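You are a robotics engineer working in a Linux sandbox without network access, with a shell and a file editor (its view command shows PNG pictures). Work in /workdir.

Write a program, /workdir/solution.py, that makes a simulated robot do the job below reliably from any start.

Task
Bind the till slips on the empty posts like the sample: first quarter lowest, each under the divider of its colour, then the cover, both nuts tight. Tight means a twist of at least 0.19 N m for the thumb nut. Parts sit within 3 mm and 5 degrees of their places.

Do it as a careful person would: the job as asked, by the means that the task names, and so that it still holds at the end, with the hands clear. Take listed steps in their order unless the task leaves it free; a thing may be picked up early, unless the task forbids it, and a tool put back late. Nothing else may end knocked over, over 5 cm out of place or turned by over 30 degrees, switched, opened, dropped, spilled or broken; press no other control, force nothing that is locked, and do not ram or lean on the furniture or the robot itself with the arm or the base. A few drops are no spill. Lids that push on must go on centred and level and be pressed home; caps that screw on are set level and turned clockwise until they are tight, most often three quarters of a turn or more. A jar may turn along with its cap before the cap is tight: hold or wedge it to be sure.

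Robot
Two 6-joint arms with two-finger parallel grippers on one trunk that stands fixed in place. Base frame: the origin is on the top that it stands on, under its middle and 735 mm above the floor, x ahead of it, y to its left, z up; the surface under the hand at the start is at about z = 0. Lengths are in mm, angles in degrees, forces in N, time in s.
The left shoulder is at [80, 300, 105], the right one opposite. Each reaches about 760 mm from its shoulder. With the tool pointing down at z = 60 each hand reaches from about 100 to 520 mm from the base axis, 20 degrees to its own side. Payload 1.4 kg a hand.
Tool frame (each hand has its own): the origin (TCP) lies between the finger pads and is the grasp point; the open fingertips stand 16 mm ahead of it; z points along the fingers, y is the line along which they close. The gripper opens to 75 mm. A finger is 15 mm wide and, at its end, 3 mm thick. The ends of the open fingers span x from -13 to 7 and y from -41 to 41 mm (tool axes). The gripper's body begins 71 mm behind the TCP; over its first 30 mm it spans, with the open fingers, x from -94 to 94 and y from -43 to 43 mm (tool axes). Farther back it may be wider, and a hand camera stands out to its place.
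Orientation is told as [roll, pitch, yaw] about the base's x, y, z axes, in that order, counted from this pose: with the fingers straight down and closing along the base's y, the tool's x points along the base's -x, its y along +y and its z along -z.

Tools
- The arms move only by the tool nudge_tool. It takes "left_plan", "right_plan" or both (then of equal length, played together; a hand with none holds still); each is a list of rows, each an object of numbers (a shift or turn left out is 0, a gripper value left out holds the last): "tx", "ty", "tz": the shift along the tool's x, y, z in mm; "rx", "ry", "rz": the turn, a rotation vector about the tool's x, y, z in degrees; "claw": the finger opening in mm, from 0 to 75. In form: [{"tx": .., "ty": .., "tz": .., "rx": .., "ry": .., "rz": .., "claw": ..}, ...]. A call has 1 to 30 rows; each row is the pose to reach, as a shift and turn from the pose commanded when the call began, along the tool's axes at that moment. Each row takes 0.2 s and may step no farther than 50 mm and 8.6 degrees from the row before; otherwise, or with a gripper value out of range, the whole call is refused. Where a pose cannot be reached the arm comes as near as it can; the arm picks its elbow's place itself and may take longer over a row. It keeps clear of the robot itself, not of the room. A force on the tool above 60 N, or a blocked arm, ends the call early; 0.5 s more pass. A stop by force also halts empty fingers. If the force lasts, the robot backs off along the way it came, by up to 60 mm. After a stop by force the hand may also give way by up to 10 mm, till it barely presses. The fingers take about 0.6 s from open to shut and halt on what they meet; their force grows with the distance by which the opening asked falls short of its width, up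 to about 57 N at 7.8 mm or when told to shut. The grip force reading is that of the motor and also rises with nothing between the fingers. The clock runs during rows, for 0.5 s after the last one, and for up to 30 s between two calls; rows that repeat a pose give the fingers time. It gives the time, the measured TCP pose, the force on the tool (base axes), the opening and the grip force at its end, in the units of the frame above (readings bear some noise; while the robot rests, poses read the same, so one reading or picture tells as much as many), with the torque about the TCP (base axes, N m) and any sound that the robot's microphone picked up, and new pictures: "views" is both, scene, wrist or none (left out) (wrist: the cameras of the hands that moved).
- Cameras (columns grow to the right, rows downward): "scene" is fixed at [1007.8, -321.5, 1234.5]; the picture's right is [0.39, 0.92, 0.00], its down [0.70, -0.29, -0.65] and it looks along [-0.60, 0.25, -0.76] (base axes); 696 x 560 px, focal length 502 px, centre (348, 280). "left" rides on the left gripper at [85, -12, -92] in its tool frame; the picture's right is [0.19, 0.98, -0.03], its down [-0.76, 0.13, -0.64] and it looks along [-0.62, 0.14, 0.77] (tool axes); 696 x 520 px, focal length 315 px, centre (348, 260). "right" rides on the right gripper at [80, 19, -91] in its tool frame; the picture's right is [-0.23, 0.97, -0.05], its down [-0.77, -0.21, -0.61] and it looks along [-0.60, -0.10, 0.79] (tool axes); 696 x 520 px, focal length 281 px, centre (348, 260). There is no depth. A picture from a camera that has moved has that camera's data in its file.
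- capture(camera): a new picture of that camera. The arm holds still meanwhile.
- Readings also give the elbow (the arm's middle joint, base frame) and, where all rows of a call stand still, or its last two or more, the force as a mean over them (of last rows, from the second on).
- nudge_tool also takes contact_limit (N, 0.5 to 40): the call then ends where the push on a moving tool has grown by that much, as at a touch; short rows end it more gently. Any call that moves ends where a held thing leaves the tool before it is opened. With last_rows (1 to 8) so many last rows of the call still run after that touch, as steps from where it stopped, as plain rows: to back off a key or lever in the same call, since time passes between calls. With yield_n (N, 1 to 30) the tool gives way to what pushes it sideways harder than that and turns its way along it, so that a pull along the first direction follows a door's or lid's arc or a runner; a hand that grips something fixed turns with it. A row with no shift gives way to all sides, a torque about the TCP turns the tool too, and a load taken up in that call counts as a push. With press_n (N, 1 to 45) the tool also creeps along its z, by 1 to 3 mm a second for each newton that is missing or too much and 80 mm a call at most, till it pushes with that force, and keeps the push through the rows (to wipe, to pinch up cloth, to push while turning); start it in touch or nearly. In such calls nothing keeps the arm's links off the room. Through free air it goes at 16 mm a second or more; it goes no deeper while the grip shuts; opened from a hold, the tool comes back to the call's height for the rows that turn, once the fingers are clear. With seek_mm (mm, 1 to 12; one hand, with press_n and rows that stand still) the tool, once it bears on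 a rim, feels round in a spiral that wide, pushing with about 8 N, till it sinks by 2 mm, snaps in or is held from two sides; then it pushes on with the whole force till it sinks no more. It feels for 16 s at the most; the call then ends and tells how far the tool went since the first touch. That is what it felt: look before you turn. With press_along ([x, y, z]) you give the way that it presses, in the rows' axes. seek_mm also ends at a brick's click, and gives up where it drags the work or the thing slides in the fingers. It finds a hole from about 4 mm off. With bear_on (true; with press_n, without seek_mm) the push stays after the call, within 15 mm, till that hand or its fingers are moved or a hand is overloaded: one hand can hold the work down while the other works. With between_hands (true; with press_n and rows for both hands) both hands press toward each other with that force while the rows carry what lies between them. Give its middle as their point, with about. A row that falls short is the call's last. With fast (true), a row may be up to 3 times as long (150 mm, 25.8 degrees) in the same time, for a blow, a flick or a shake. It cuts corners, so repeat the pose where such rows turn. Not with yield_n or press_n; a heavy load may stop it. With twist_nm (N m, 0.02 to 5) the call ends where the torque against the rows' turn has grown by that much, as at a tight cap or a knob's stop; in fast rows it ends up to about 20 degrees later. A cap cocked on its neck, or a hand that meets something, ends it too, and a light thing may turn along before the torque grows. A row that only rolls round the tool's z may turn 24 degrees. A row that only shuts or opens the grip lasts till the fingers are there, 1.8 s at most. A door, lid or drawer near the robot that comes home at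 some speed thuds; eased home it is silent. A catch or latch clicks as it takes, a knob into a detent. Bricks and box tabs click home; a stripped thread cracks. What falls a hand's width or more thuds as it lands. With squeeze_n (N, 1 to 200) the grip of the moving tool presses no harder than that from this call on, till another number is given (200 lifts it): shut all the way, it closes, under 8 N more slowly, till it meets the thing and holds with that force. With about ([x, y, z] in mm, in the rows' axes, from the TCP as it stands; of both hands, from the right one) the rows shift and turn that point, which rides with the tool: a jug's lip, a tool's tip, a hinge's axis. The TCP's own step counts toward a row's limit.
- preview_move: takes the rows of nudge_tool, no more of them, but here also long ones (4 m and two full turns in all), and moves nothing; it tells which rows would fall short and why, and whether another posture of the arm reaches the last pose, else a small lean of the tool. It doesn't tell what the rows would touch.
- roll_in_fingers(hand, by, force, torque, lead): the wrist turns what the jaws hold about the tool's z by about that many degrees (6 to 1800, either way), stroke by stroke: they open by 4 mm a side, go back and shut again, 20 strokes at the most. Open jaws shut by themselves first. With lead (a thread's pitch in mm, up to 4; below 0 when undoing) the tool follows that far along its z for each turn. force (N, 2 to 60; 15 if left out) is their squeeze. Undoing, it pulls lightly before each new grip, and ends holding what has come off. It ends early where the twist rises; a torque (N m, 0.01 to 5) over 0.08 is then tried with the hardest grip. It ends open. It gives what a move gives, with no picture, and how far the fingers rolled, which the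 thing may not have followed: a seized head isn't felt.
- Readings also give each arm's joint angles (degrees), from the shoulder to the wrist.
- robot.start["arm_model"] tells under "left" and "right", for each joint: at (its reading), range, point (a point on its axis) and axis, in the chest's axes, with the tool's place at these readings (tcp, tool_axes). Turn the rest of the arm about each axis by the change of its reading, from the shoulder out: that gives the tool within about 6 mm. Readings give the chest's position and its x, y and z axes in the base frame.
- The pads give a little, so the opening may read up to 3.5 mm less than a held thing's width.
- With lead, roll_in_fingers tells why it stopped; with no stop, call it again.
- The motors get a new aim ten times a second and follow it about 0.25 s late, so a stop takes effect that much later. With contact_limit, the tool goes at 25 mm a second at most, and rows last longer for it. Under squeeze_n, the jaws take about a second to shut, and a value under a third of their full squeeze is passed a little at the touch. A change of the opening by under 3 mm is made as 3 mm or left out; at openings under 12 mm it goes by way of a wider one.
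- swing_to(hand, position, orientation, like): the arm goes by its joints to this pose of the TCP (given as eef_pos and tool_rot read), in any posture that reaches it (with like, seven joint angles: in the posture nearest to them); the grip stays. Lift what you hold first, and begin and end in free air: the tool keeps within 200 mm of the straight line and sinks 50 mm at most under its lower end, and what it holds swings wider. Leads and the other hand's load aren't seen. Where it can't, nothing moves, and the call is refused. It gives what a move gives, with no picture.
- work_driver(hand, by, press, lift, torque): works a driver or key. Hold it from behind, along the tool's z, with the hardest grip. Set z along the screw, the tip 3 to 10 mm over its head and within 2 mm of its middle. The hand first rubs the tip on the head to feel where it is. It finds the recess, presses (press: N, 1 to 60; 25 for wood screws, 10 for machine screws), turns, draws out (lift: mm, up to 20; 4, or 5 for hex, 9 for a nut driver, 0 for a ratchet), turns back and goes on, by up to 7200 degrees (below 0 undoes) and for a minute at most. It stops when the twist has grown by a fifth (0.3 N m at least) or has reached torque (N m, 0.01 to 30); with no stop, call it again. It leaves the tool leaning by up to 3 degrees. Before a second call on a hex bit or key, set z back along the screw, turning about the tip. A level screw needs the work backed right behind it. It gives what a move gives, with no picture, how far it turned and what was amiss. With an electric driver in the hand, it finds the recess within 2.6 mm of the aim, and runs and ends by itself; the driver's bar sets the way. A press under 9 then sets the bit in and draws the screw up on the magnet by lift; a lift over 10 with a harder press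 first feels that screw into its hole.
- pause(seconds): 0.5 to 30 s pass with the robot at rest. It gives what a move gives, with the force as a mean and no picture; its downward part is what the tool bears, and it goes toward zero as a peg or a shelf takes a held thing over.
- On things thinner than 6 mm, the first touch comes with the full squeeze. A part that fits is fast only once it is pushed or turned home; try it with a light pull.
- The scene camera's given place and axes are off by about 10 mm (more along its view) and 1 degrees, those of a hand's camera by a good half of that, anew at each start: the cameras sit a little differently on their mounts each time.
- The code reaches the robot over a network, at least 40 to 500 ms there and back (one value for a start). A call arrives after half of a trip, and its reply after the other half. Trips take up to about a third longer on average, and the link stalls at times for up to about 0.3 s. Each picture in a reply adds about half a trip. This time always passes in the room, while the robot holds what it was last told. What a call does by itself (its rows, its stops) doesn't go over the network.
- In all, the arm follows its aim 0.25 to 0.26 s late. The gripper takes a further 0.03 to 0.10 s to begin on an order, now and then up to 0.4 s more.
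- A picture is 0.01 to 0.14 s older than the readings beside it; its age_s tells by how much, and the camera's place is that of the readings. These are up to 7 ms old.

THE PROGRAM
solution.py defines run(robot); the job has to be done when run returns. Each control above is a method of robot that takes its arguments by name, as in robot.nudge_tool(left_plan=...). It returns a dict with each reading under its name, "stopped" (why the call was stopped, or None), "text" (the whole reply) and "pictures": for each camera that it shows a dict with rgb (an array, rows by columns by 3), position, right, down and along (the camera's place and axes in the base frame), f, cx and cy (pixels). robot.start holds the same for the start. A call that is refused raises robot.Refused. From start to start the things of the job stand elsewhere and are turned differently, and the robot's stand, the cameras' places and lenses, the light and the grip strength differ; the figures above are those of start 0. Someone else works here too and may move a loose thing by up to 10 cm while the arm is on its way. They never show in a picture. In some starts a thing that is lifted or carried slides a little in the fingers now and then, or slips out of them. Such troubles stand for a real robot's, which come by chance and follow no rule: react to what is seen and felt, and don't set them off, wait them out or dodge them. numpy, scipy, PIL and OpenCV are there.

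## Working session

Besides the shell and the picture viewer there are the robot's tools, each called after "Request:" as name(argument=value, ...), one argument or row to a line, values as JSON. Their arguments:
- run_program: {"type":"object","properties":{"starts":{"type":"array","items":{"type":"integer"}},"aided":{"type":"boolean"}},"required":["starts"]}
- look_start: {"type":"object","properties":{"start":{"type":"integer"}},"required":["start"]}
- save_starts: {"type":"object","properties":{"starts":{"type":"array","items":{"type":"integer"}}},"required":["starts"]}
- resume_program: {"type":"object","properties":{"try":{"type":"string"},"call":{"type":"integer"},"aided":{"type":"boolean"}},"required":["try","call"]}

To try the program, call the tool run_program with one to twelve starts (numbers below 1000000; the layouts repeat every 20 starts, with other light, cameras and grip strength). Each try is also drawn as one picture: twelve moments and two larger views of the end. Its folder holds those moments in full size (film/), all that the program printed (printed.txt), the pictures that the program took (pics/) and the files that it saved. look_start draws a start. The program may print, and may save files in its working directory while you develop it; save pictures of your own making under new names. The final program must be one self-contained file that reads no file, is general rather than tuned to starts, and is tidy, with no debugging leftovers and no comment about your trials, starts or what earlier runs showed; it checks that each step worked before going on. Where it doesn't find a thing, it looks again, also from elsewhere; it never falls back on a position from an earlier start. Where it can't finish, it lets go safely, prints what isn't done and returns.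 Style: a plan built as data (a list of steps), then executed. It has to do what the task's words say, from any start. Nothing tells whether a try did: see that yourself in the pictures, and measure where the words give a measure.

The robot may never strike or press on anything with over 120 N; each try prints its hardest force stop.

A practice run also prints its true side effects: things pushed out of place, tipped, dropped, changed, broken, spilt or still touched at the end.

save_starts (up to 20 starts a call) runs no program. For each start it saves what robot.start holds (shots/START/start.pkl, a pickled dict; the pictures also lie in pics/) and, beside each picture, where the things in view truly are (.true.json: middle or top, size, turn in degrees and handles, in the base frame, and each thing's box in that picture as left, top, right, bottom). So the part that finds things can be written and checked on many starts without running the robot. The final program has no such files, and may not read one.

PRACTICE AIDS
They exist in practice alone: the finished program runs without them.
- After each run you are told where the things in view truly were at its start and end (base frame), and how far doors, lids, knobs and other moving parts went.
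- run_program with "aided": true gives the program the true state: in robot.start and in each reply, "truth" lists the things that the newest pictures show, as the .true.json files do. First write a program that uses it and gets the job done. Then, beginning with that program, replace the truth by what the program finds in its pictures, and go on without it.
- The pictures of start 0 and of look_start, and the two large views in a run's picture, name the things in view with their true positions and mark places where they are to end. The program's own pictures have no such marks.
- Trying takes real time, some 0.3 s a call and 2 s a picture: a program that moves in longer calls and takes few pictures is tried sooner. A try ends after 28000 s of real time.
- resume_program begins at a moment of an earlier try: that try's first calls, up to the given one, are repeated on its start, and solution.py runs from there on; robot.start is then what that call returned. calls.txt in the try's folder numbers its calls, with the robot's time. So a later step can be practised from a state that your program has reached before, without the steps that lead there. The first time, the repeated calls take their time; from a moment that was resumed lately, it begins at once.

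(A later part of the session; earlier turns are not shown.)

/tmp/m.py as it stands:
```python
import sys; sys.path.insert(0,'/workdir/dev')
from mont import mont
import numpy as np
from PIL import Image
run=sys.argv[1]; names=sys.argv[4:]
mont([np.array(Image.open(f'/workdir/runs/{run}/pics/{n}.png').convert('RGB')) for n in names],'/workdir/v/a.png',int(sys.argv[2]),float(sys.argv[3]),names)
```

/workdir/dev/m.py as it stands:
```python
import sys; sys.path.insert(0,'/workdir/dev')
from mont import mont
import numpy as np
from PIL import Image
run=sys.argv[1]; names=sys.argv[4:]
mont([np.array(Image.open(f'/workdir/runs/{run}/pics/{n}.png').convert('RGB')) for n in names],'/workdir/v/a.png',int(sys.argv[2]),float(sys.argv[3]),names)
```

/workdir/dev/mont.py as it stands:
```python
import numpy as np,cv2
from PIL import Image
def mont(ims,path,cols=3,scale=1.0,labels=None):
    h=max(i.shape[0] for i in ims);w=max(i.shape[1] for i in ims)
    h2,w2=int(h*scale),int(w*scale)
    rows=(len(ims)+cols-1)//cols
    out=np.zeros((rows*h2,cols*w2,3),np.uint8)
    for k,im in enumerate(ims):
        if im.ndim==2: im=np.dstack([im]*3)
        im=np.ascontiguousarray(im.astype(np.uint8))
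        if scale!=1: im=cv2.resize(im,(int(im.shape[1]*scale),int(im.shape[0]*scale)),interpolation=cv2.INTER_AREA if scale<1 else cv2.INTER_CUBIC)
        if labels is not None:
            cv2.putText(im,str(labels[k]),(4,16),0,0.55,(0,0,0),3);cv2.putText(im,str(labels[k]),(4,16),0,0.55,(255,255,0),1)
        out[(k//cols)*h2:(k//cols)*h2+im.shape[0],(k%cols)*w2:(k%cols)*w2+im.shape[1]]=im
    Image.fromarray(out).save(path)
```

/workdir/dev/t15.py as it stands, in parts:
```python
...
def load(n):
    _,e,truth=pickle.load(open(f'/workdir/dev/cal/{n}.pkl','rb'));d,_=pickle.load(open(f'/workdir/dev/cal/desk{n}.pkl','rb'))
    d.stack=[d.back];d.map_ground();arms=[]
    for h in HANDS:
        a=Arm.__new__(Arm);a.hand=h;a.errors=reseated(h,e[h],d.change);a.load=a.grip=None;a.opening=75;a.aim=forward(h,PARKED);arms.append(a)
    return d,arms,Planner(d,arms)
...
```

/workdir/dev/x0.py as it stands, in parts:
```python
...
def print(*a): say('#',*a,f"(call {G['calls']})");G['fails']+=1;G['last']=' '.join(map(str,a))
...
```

Request:
save_starts(
  starts=[220,221,222,223,224,225,226,227,228,229,230,231,232,233,234,235,236,237,238,239],
)

```text
shots/220: start.pkl, pics/000_scene.true.json, pics/000_right.true.json, pics/000_left.true.json
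shots/221: start.pkl, pics/000_scene.true.json, pics/000_right.true.json, pics/000_left.true.json
shots/222: start.pkl, pics/000_scene.true.json, pics/000_right.true.json, pics/000_left.true.json
shots/223: start.pkl, pics/000_scene.true.json, pics/000_right.true.json, pics/000_left.true.json
shots/224: start.pkl, pics/000_scene.true.json, pics/000_right.true.json, pics/000_left.true.json
shots/225: start.pkl, pics/000_scene.true.json, pics/000_right.true.json, pics/000_left.true.json
shots/226: start.pkl, pics/000_scene.true.json, pics/000_right.true.json, pics/000_left.true.json
shots/227: start.pkl, pics/000_scene.true.json, pics/000_right.true.json, pics/000_left.true.json
shots/228: start.pkl, pics/000_scene.true.json, pics/000_right.true.json, pics/000_left.true.json
shots/229: start.pkl, pics/000_scene.true.json, pics/000_right.true.json, pics/000_left.true.json
shots/230: start.pkl, pics/000_scene.true.json, pics/000_right.true.json, pics/000_left.true.json
shots/231: start.pkl, pics/000_scene.true.json, pics/000_right.true.json, pics/000_left.true.json
shots/232: start.pkl, pics/000_scene.true.json, pics/000_right.true.json, pics/000_left.true.json
shots/233: start.pkl, pics/000_scene.true.json, pics/000_right.true.json, pics/000_left.true.json
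shots/234: start.pkl, pics/000_scene.true.json, pics/000_right.true.json, pics/000_left.true.json
shots/235: start.pkl, pics/000_scene.true.json, pics/000_right.true.json, pics/000_left.true.json
shots/236: start.pkl, pics/000_scene.true.json, pics/000_right.true.json, pics/000_left.true.json
shots/237: start.pkl, pics/000_scene.true.json, pics/000_right.true.json, pics/000_left.true.json
shots/238: start.pkl, pics/000_scene.true.json, pics/000_right.true.json, pics/000_left.true.json
shots/239: start.pkl, pics/000_scene.true.json, pics/000_right.true.json, pics/000_left.true.json
```

Request:
save_starts(
  starts=[240,241,242,243,244,245,246,247,248,249,250,251,252,253,254,255,256,257,258,259],
)

```text
shots/240: start.pkl, pics/000_scene.true.json, pics/000_right.true.json, pics/000_left.true.json
shots/241: start.pkl, pics/000_scene.true.json, pics/000_right.true.json, pics/000_left.true.json
shots/242: start.pkl, pics/000_scene.true.json, pics/000_right.true.json, pics/000_left.true.json
shots/243: start.pkl, pics/000_scene.true.json, pics/000_right.true.json, pics/000_left.true.json
shots/244: start.pkl, pics/000_scene.true.json, pics/000_right.true.json, pics/000_left.true.json
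shots/245: start.pkl, pics/000_scene.true.json, pics/000_right.true.json, pics/000_left.true.json
shots/246: start.pkl, pics/000_scene.true.json, pics/000_right.true.json, pics/000_left.true.json
shots/247: start.pkl, pics/000_scene.true.json, pics/000_right.true.json, pics/000_left.true.json
shots/248: start.pkl, pics/000_scene.true.json, pics/000_right.true.json, pics/000_left.true.json
shots/249: start.pkl, pics/000_scene.true.json, pics/000_right.true.json, pics/000_left.true.json
shots/250: start.pkl, pics/000_scene.true.json, pics/000_right.true.json, pics/000_left.true.json
shots/251: start.pkl, pics/000_scene.true.json, pics/000_right.true.json, pics/000_left.true.json
shots/252: start.pkl, pics/000_scene.true.json, pics/000_right.true.json, pics/000_left.true.json
shots/253: start.pkl, pics/000_scene.true.json, pics/000_right.true.json, pics/000_left.true.json
shots/254: start.pkl, pics/000_scene.true.json, pics/000_right.true.json, pics/000_left.true.json
shots/255: start.pkl, pics/000_scene.true.json, pics/000_right.true.json, pics/000_left.true.json
shots/256: start.pkl, pics/000_scene.true.json, pics/000_right.true.json, pics/000_left.true.json
shots/257: start.pkl, pics/000_scene.true.json, pics/000_right.true.json, pics/000_left.true.json
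shots/258: start.pkl, pics/000_scene.true.json, pics/000_right.true.json, pics/000_left.true.json
shots/259: start.pkl, pics/000_scene.true.json, pics/000_right.true.json, pics/000_left.true.json
```

Request:
save_starts(
  starts=[260,261,262,263,264,265,266,267,268,269,270,271,272,273,274,275,276,277,278,279],
)

```text
shots/260: start.pkl, pics/000_scene.true.json, pics/000_right.true.json, pics/000_left.true.json
shots/261: start.pkl, pics/000_scene.true.json, pics/000_right.true.json, pics/000_left.true.json
shots/262: start.pkl, pics/000_scene.true.json, pics/000_right.true.json, pics/000_left.true.json
shots/263: start.pkl, pics/000_scene.true.json, pics/000_right.true.json, pics/000_left.true.json
shots/264: start.pkl, pics/000_scene.true.json, pics/000_right.true.json, pics/000_left.true.json
shots/265: start.pkl, pics/000_scene.true.json, pics/000_right.true.json, pics/000_left.true.json
shots/266: start.pkl, pics/000_scene.true.json, pics/000_right.true.json, pics/000_left.true.json
shots/267: start.pkl, pics/000_scene.true.json, pics/000_right.true.json, pics/000_left.true.json
shots/268: start.pkl, pics/000_scene.true.json, pics/000_right.true.json, pics/000_left.true.json
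shots/269: start.pkl, pics/000_scene.true.json, pics/000_right.true.json, pics/000_left.true.json
shots/270: start.pkl, pics/000_scene.true.json, pics/000_right.true.json, pics/000_left.true.json
shots/271: start.pkl, pics/000_scene.true.json, pics/000_right.true.json, pics/000_left.true.json
shots/272: start.pkl, pics/000_scene.true.json, pics/000_right.true.json, pics/000_left.true.json
shots/273: start.pkl, pics/000_scene.true.json, pics/000_right.true.json, pics/000_left.true.json
shots/274: start.pkl, pics/000_scene.true.json, pics/000_right.true.json, pics/000_left.true.json
shots/275: start.pkl, pics/000_scene.true.json, pics/000_right.true.json, pics/000_left.true.json
shots/276: start.pkl, pics/000_scene.true.json, pics/000_right.true.json, pics/000_left.true.json
shots/277: start.pkl, pics/000_scene.true.json, pics/000_right.true.json, pics/000_left.true.json
shots/278: start.pkl, pics/000_scene.true.json, pics/000_right.true.json, pics/000_left.true.json
shots/279: start.pkl, pics/000_scene.true.json, pics/000_right.true.json, pics/000_left.true.json
```

```bash
cd /workdir; cat > dev/tilts.py <<'E'
import json,glob,os
n=0
for d in sorted(glob.glob('/workdir/shots/*'),key=lambda p:int(os.path.basename(p))):
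    n+=1; seen=set()
    for f in glob.glob(d+'/pics/*.true.json'):
        t=json.load(open(f))
        for o in t['things']:
            if o.get('tilt',0)>10: seen.add((o['name'],o['tilt'],tuple(o['centre'])))
    if seen: print(os.path.basename(d),seen)
print(n)
E
python3 dev/tilts.py
```

```text
1 {('pink divider', 13, (278.0, -72.0, 3.0))}
3 {('blue divider', 15, (234.0, 81.0, 3.0))}
8 {('pink divider', 13, (234.0, -129.0, 2.0))}
21 {('pink divider', 13, (278.0, -72.0, 3.0))}
41 {('pink divider', 13, (278.0, -72.0, 3.0))}
201 {('pink divider', 13, (278.0, -72.0, 3.0))}
203 {('blue divider', 15, (234.0, 81.0, 3.0))}
208 {('pink divider', 13, (234.0, -129.0, 2.0))}
221 {('pink divider', 13, (278.0, -72.0, 3.0))}
223 {('blue divider', 15, (234.0, 81.0, 3.0))}
228 {('pink divider', 13, (234.0, -129.0, 2.0))}
241 {('pink divider', 13, (278.0, -72.0, 3.0))}
243 {('blue divider', 15, (234.0, 81.0, 3.0))}
248 {('pink divider', 13, (234.0, -129.0, 2.0))}
261 {('pink divider', 13, (278.0, -72.0, 3.0))}
263 {('blue divider', 15, (234.0, 81.0, 3.0))}
268 {('pink divider', 13, (234.0, -129.0, 2.0))}
108298 {('yellow divider', 178, (292.0, -244.0, 16.0))}
108
```

```bash
cd /workdir; cat > dev/cmp.py <<'E'
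import json,sys
def load(s):
    out={}
    for c in ('left','right','scene'):
        for o in json.load(open(f'/workdir/shots/{s}/pics/000_{c}.true.json'))['things']:
            if 'nut' in o['name'] or 'rest' in o['name']: continue
            out[o['name']]=(*[int(x) for x in o['centre']],int(o['yaw']),o['tilt'])
    return out
L=[load(s) for s in sys.argv[1:]]
for n in L[0]: print(n.ljust(20),*[str(l.get(n)).ljust(28) for l in L])
E
python3 dev/cmp.py 18 218 238 108298; python3 dev/cmp.py 14 214 63814
```

```text
file back            (313, -35, 39, 97, 0)        (313, -35, 39, 97, 0)        (313, -35, 39, 97, 0)        (313, -35, 39, 97, 0)       
yellow slip bundle   (446, 221, 8, 1, 0)          (446, 221, 8, 1, 0)          (446, 221, 8, 1, 0)          (446, 221, 8, 1, 0)         
yellow divider       (270, -309, 14, -6, 0)       (270, -305, 14, -7, 0)       (270, -304, 14, -8, 0)       (292, -244, 16, -41, 178)   
green slip bundle    (457, 325, 8, -174, 0)       (457, 325, 8, -174, 0)       (457, 325, 8, -174, 0)       (457, 325, 8, -174, 0)      
green divider        (504, -218, 16, 178, 3)      (504, -218, 16, 178, 3)      (504, -218, 16, 178, 3)      (504, -218, 16, 178, 3)     
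blue slip bundle     (453, 90, 8, 149, 0)         (453, 90, 8, 149, 0)         (453, 90, 8, 149, 0)         (453, 90, 8, 149, 0)        
blue divider         (231, -134, 12, 111, 6)      (231, -134, 12, 111, 6)      (231, -134, 12, 111, 6)      (231, -131, 14, 113, 2)     
pink slip bundle     (471, -140, 8, 158, 0)       (471, -140, 8, 158, 0)       (471, -140, 8, 158, 0)       (471, -140, 8, 158, 0)      
pink divider         (289, -382, 14, -178, 0)     (289, -381, 14, -179, 0)     (289, -382, 14, -178, 0)     (296, -385, 14, -167, 0)    
file cover           (461, -275, 14, 2, 0)        (461, -275, 14, 2, 0)        (461, -275, 14, 2, 0)        (461, -275, 14, 2, 0)       
finished slip file   (317, 234, 41, 88, 0)        (317, 234, 41, 88, 0)        (317, 234, 41, 88, 0)        (317, 234, 41, 88, 0)       
sample sign          (242, 239, 58, 91, 0)        (242, 239, 58, 91, 0)        (242, 239, 58, 91, 0)        (242, 239, 58, 91, 0)       
file back            (408, 112, 35, 150, 0)       (408, 112, 35, 150, 0)       (408, 112, 35, 150, 0)      
yellow slip bundle   (412, 243, 5, -15, 0)        (412, 243, 5, -15, 0)        (412, 243, 5, -15, 0)       
yellow divider       (243, -30, 9, 145, 5)        (243, -30, 9, 145, 5)        (243, -30, 9, 145, 5)       
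green slip bundle    (552, 549, 4, 165, 4)        (552, 549, 4, 165, 4)        (552, 549, 4, 165, 4)       
green divider        (485, -157, 13, -130, 3)     (485, -157, 13, -130, 3)     (485, -157, 13, -130, 3)    
blue slip bundle     (522, 408, 5, -76, 0)        (522, 408, 5, -76, 0)        (522, 408, 5, -76, 0)       
blue divider         (293, -155, 12, -52, 2)      (293, -155, 12, -52, 2)      (293, -155, 12, -52, 2)     
pink slip bundle     (571, 239, 5, 110, 0)        (571, 239, 5, 110, 0)        (571, 239, 5, 110, 0)       
pink divider         (304, -163, 8, -117, 5)      (304, -163, 8, -117, 5)      (304, -163, 8, -117, 5)     
file cover           (475, -116, 10, 166, 0)      (475, -116, 10, 166, 0)      (475, -116, 10, 166, 0)     
finished slip file   (390, 420, 37, 81, 0)        (390, 420, 37, 81, 0)        (390, 420, 37, 81, 0)       
sample sign          (313, 433, 53, 84, 0)        (313, 433, 53, 84, 0)        (313, 433, 53, 84, 0)       
black desk pad       (417, 150, -2, 84, 0)        (417, 150, -2, 84, 0)        (417, 150, -2, 84, 0)       
```

```bash
cd /workdir; ls runs/032_start63814/pics | grep png | sed 's/.png//g' | awk -F_ '$1>330' | tr '\n' ' ' | cut -c1-700; cat src/55_planning.py
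```

```text
332_left 334_left 336_left 346_left 349_left 356_left 366_left 373_left 376_left 379_left 387_left 391_right 401_right 410_left 418_left 421_left 423_left 431_left 434_left 437_left 440_left 442_left 444_left 447_right 449_right 453_left 456_left 459_left 461_left 463_left 466_right 468_right 472_left 475_left 478_left 480_left 482_left 485_right 487_right 491_left 494_left 496_left 499_left 501_left 504_right 506_right 518_left 522_left 525_left 528_left 531_right 533_right 537_left 540_left 542_left 544_left 548_right 550_right 552_right 556_left 559_left 561_left 563_left 567_right 569_right 571_right 575_left 579_left 582_left 585_left 588_right 591_right 593_right 597_left 600_left 602_

# ---------------------------------------------------------------- choosing grips, resting places and routes

BITES = {"bundle": 7.0, "divider": 2.0, "cover": 2.0, "nut": 9.0}      # how far the fingertips have to get down a part's side
FINGER_PLAY = 5.0                                            # between an open finger and the part
CRUISE = 85.0                                                # hands and loads travel above this height
SHOVE = 45.0                                                 # how far a part is pushed that cannot be gripped where it lies
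LIGHT_PRESS, HARD_PRESS = 14.0, 30.0                         # newtons on a nut, so that the file does not turn with it
MAST = (np.eye(4), np.array([[-45, -45, 0], [45, 45, 900.0]]))
FOOT_BOX = np.array([[-60, -60, 0], [60, 60, 45.0]])
NEAREST = 160.0                                              # a tool stays this far from its own arm's foot
PARKED_BOX = np.array([[-90, -112, 0], [50, 112, 450.0]])    # a parked arm with its base plate


def clearance(balls, solids):
    """The smallest gap between balls and solids; these reach down to the desk."""
    gaps = np.full(balls.shape[:-2], 99.0)
    for frame, box in solids:
        local = apply(inv(frame), balls[..., :3])
        outside = np.maximum(np.maximum(box[0] - [0, 0, 200] - local, local - box[1]), 0)
        gaps = np.minimum(gaps, (norm(outside, axis=-1) - balls[..., 3]).min(-1))
    return gaps


def part_balls(part):
    spans = [np.linspace(low + 4, high - 4, int((high - low) / 14) + 1) for low, high in part.box.T[:2]]
    return grid(*spans, [-part.size[2] / 2], [7])


def laden_balls(arm, joints):
    load = [balls_at(tool_pose(arm.hand, arm.errors, joints) @ inv(arm.grip), part_balls(arm.load))] if arm.load else []
    return np.concatenate([arm.balls(joints, arm.opening)] + load, -2)


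def wide_of(part):
    return part.size[1] + 2 * FINGER_PLAY


def grip_on(part, yaw, offset, lean, roll):
    """The tool's pose on a part: turned, moved along it, leaning about the closing line and rolled sideways."""
    dip = 6 * np.abs(np.sin(np.radians(lean))) + part.size[1] / 2 * np.abs(np.radians(roll))
    return (turn(z=yaw) @ shift(offset * part.scale, 0, dip - BITES[part.kind]) @ turn(x=roll) @ turn(y=lean)
            @ TOOL_DOWN @ shift(z=-FINGERTIP))


def grips_on(part):
    yaws, offsets = (np.arange(0, 360, 15), [0]) if part.kind == "nut" else ([0, 180], np.arange(-64, 65, 16))
    return grip_on(part, *grid(yaws, offsets, np.arange(-42, 43, 7), [-6, -3, 0, 3, 6] if part.size[2] > 6 else [0]).T)


def awkwardness(grips):
    """0 for an upright grip in the middle. Leaning toward the camera costs most, as it flattens the view."""
    roll, lean = np.degrees(np.arcsin([grips[..., 2, 1], grips[..., 2, 0]]))
    offset = norm(apply(grips, [[0, 0, FINGERTIP]])[..., 0, :2], axis=-1)
    return (offset / 45) ** 2 + (lean / np.where(lean < 0, 20, 28)) ** 2 + (roll / 2.5) ** 2


def cheapest(options, complaint):
    cost, *choice = min(options, key=lambda option: option[0])
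    if np.isinf(cost):
        raise Trouble(complaint)
    return choice


@dataclass
class Leg:
    """One hand takes the part in this grip to a place: its goal, or a resting place for the next grip."""
    arm: Arm
    grip: np.ndarray
    place: np.ndarray
    last: bool
    cost: float


class Planner:
    def __init__(self, desk, arms):
        self.desk, self.arms = desk, arms
        self.snags = []                                      # tool poses at which picking up has just failed

    def obstacles(self, arm, *but):
        arms = [(arm_foot(other.hand), FOOT_BOX if other is arm else PARKED_BOX) for other in self.arms]
        return self.desk.solids(*but) + [MAST] + arms

    def gaps(self, arm, joints):
        return clearance(laden_balls(arm, joints), self.obstacles(arm))

    def viewpoints(self, arm, tools):
        """For those of the tool poses that can be reached: joint readings above them, just clear of the posts."""
        for joints in arm.joints_for(tools):
            if joint_room(joints) > 1:
                column = arm.column(joints)
                heights = (laden_balls(arm, column) @ [0, 0, 1, -1]).min(-1)
                yield from column[(heights > self.desk.tips()[0, 2, 3]) & (self.gaps(arm, column) > 8)][:1]

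    def route(self, arm, goal):
        """Joint readings up from where the arm is, across at the lowest level that is clear, and down to the goal."""
        def lowest(joints):
            return (laden_balls(arm, joints) @ [0, 0, 1, -1]).min(-1)

        columns = [arm.column(joints) for joints in (arm.aimed, goal)]
        bulge = np.outer(np.sin(np.linspace(0, np.pi, 40)), np.arange(6) == 0)
        for margin, swerve, level in grid([12, 0], [0, 25], CRUISE + np.arange(0, 120, 20)):
            up, down = (column[:1 + np.sum(np.maximum.accumulate(lowest(column)) < level)] for column in columns)
            across = np.linspace(up[-1], down[-1], 40) - swerve * bulge
            if lowest(across).min() > CRUISE - 5 and self.gaps(arm, across).min() > margin:
                return np.vstack([up, across, down[::-1]])
        raise Trouble(f"the {arm.hand} arm finds no free way")

    def pose_costs(self, arm, part, tools):
        """Small where the hand, open for the part or else shut, has room and the joints are far from their ends."""
        joints = arm.joints_for(tools)
        room = np.minimum(joint_room(joints), (norm((tools - arm_foot(arm.hand))[..., :2, 3], axis=-1) - NEAREST) / 4)
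        costs, obstacles = np.full(room.shape, np.inf), self.obstacles(arm, part, *self.desk.stack[1:])
        gaps = clearance(arm.balls(joints[room > 2], wide_of(part) if part else 0), obstacles)
        costs[room > 2] = np.where(gaps > 0, 4 / room[room > 2] + 3 / (1 + gaps ** 2 / 4), np.inf)
        return costs

    def pick_costs(self, arm, part, grips):
        tools = part.pose @ grips
        tips = apply(tools, grid([-8, 0, 8], np.outer([-1, 1], part.size[1] / 2 + np.array([5, 9])).ravel(), [FINGERTIP]))
        sunk = part.pose[2, 3] < part.size[2] - PAD_THICKNESS / 2
        rough = self.desk.ground.at(self.desk.ground.of("padded" if sunk else "rough"), tips).mean(-1)
        snagged = sum(bell((tools - snag)[:, :2, 3] / 15) for snag in self.snags)
        return self.pose_costs(arm, part, tools) + awkwardness(grips) * (1 if part.size[2] > 6 else 1.5) + 3 * rough + snagged

    def goal_costs(self, arm, part, grips, goals):
        """For each grip and goal: how well the part can be lowered there from above the posts."""
        over = shift(z=self.desk.tips()[0, 2, 3] + part.size[2] + 8 - goals[:, 2, 3]) @ goals
        raised = shift(z=2) @ goals
        costs = sum(self.pose_costs(arm, part, frames @ grips[:, None]) for frames in (raised, over)) / 2
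        return costs + awkwardness(grips)[:, None] * (40 if part.kind == "nut" else 3)

    def resting_places(self, part):
        """Poses on free, even ground, and how much speaks against each."""
        ground, outline = self.desk.ground, part_balls(part)
        x, y, yaw = grid(*(np.arange(low, high, 18) for low, high in DESK.T), np.arange(0, 360, 15)).T
        places = shift(x, y, part.size[2]) @ turn(z=yaw)
        places = places[ground.at(ground.of("desk"), apply(places, grid(*part.box.T))).min(-1) > 0.5]
        gaps = clearance(balls_at(places, outline), self.obstacles(None, part))
        places, gaps = places[gaps > 10], gaps[gaps > 10]
        layers = cv2.dilate(ground.of("rough"), disc(7)), cv2.dilate(ground.of("padded"), disc(13)), ground.of("padded")
        rough, near_pad, padded = (ground.at(layer, apply(places, outline[:, :3])) for layer in layers)
        costs = 8 * rough.max(-1) + 20 * rough.mean(-1) + 12 * (near_pad.max(-1) - padded.mean(-1)) + 100 / gaps ** 2
        costs += (160 / norm(places[:, :2, 3], axis=1)) ** 6
        places[:, 2, 3] -= PAD_THICKNESS * (1 - padded.max(-1))
        return places, costs

    def leg(self, part, aside=False):
        """The first leg of the part's best way to its seat, or None if no hand gets at it. A held part keeps its grip."""
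        grips, goals, legs, picks = grips_on(part), self.desk.seats(part), [], []
        for arm in [arm for arm in self.arms if arm.load is part] or self.arms:
            own = arm.grip[None] if arm.load else grips
            costs = np.zeros(1) if arm.load else self.pick_costs(arm, part, grips)
            own, costs = own[np.isfinite(costs)], costs[np.isfinite(costs)]
            for side in (own[:, 1, 1] >= 0, own[:, 1, 1] < 0):
                picks += [(arm, own[side][k], costs[side][k]) for k in np.argsort(costs[side])[:2]]
            if len(own) and not aside:
                totals = costs[:, None] + self.goal_costs(arm, part, own, goals)
                k, goal = np.unravel_index(totals.argmin(), totals.shape)
                legs.append(Leg(arm, own[k], goals[goal], True, totals.min()))
        if picks and min([leg.cost for leg in legs], default=np.inf) > min(cost for _, _, cost in picks) + 4:
            legs += self.legs_to_rest(part, grips, goals, picks)
        return min([leg for leg in legs if np.isfinite(leg.cost)], key=lambda leg: leg.cost, default=None)

    def legs_to_rest(self, part, grips, goals, picks):
        """For each way to pick the part up, the resting place from which it best gets on."""
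        places, costs = self.resting_places(part)
        onward = 30 + norm((places - goals[0])[:, :2, 3], axis=1) / 20
        grips = grips[awkwardness(grips) < (0.01 if part.kind == "nut" else 1.5)][::6 if part.kind == "nut" else 1]
        for arm in self.arms:
            finish = self.goal_costs(arm, part, grips, goals).min(1) + awkwardness(grips)
            for side in (grips[:, 1, 1] >= 0, grips[:, 1, 1] < 0):
                if np.isfinite(finish[side].min()):
                    grip = grips[side][finish[side].argmin()]
                    onward = np.minimum(onward, finish[side].min() + self.pose_costs(arm, part, places @ grip))
        for arm, grip, cost in picks:
            totals = 3 + cost + costs + onward + self.pose_costs(arm, part, places @ grip)
            if len(totals):
                yield Leg(arm, grip, places[totals.argmin()], False, totals.min())

    def shove(self, part):
        """An arm, and the poses between which its shut fingers push a part to where it is easier to grip."""
        options, grips = [], grips_on(part)
        yaws, leans = grid(np.arange(0, 360, 15), np.arange(-49, 50, 7)).T
        for side in turn(z=np.arange(0, 360, 45 if part.kind == "nut" else 90)):
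            edge = upright(part.pose) @ side @ shift(apply(inv(side), grid(*part.box.T))[:, 0].max())
            starts, ends = (edge @ shift(out) @ grip_on(part, yaws, 0, leans, 0) for out in (22, 10 - SHOVE))
            place = edge @ shift(-SHOVE) @ inv(edge) @ part.pose
            onward = min(min((self.pose_costs(arm, part, place @ grips) + awkwardness(grips)).min(),
                             30 + abs(norm((place - arm_foot(arm.hand))[:2, 3]) - 350) / 4) for arm in self.arms)
            onward += 15 * (clearance(balls_at(place, part_balls(part)), self.obstacles(None, part)) < 0)
            for arm in self.arms:
                totals = onward + self.pose_costs(arm, None, starts) + np.abs(leans) / 10
                totals[joint_room(arm.joints_for(ends)) < 2] = np.inf
                options.append((totals.min(), arm, starts[totals.argmin()], ends[totals.argmin()]))
        return cheapest(options, f"no hand can get at the {part.name}")

    def stroke(self, nut):
        """An arm, and the grips 2 degrees apart through which it best turns a nut clockwise on its post."""
        options = []
        for arm, lean in product(self.arms, np.arange(-21, 22, 7)):
            grips = shift(z=2) @ grip_on(nut, -np.arange(0, 570, 2), 0, lean, 0)
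            tools = self.desk.seats(nut)[0] @ grips
            costs = self.pose_costs(arm, nut, tools)
            costs[joint_room(pressing(np.nan_to_num(arm.joints_for(tools)), HARD_PRESS)) < 0] = np.inf
            for count in (105, 89, 69, 49, 33, 17):
                totals = np.lib.stride_tricks.sliding_window_view(costs, count).mean(1) + 150 / count + abs(lean) / 5
                options.append((totals.min(), arm, grips[totals.argmin():][:count]))
        return cheapest(options, f"no hand can turn the {nut.name}")
```

View /workdir/runs/032_start63814/film.png

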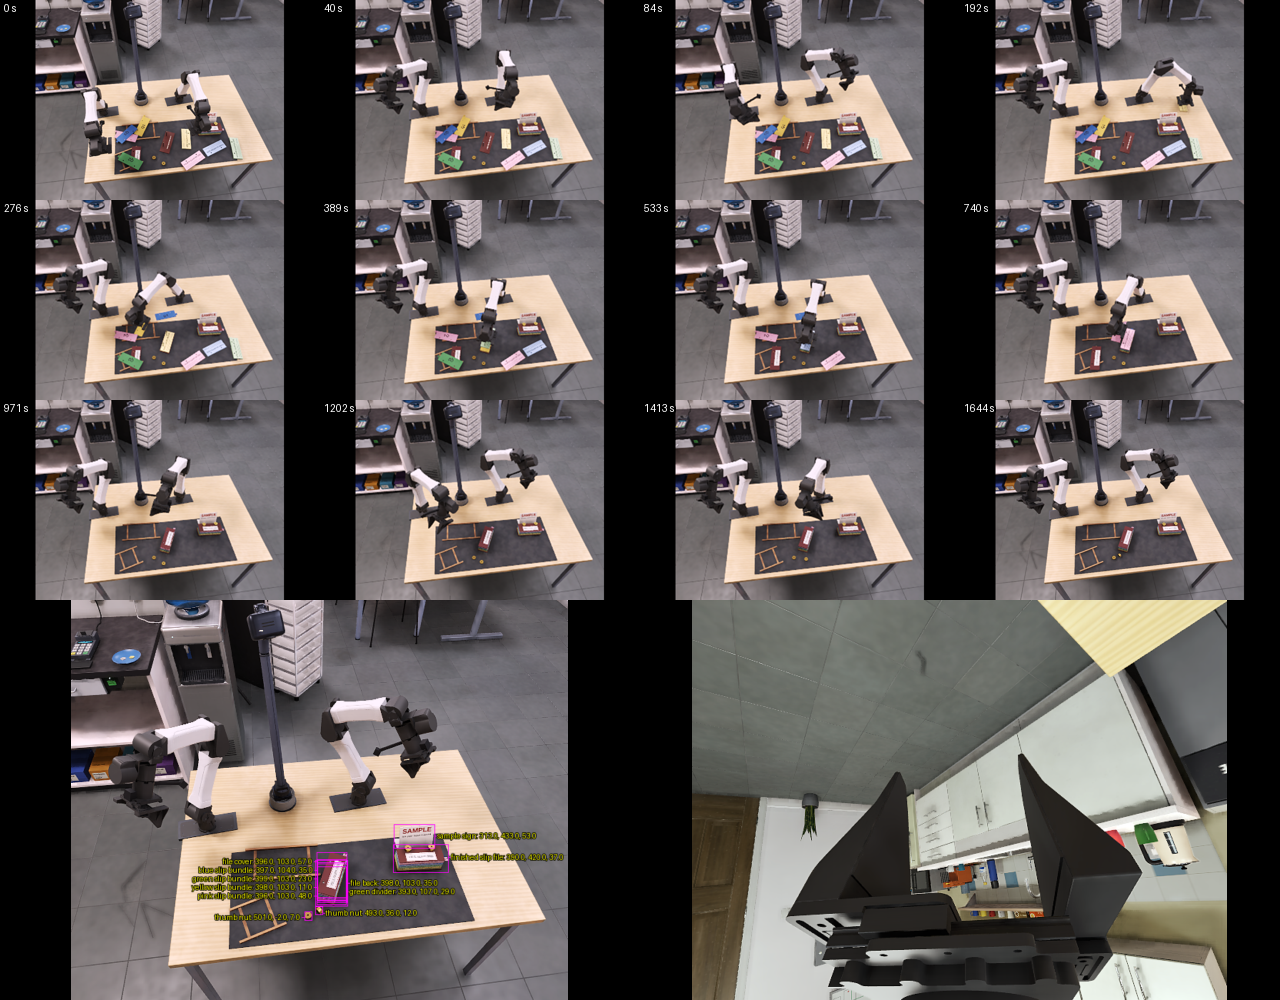

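```bash
cd /workdir/dev; python3 m.py 032_start63814 4 0.57 431_left 434_left 437_left 453_left 472_left 491_left 518_left 522_left 537_left 556_left 575_left 597_left 622_left 637_left 656_left 675_left; cp ../v/a.png ../v/b.png;  python3 m.py 032_start63814 4 0.57 693_left 696_left 704_left 706_left 708_left 718_left 720_left 722_left
```

```text
(no output)
```

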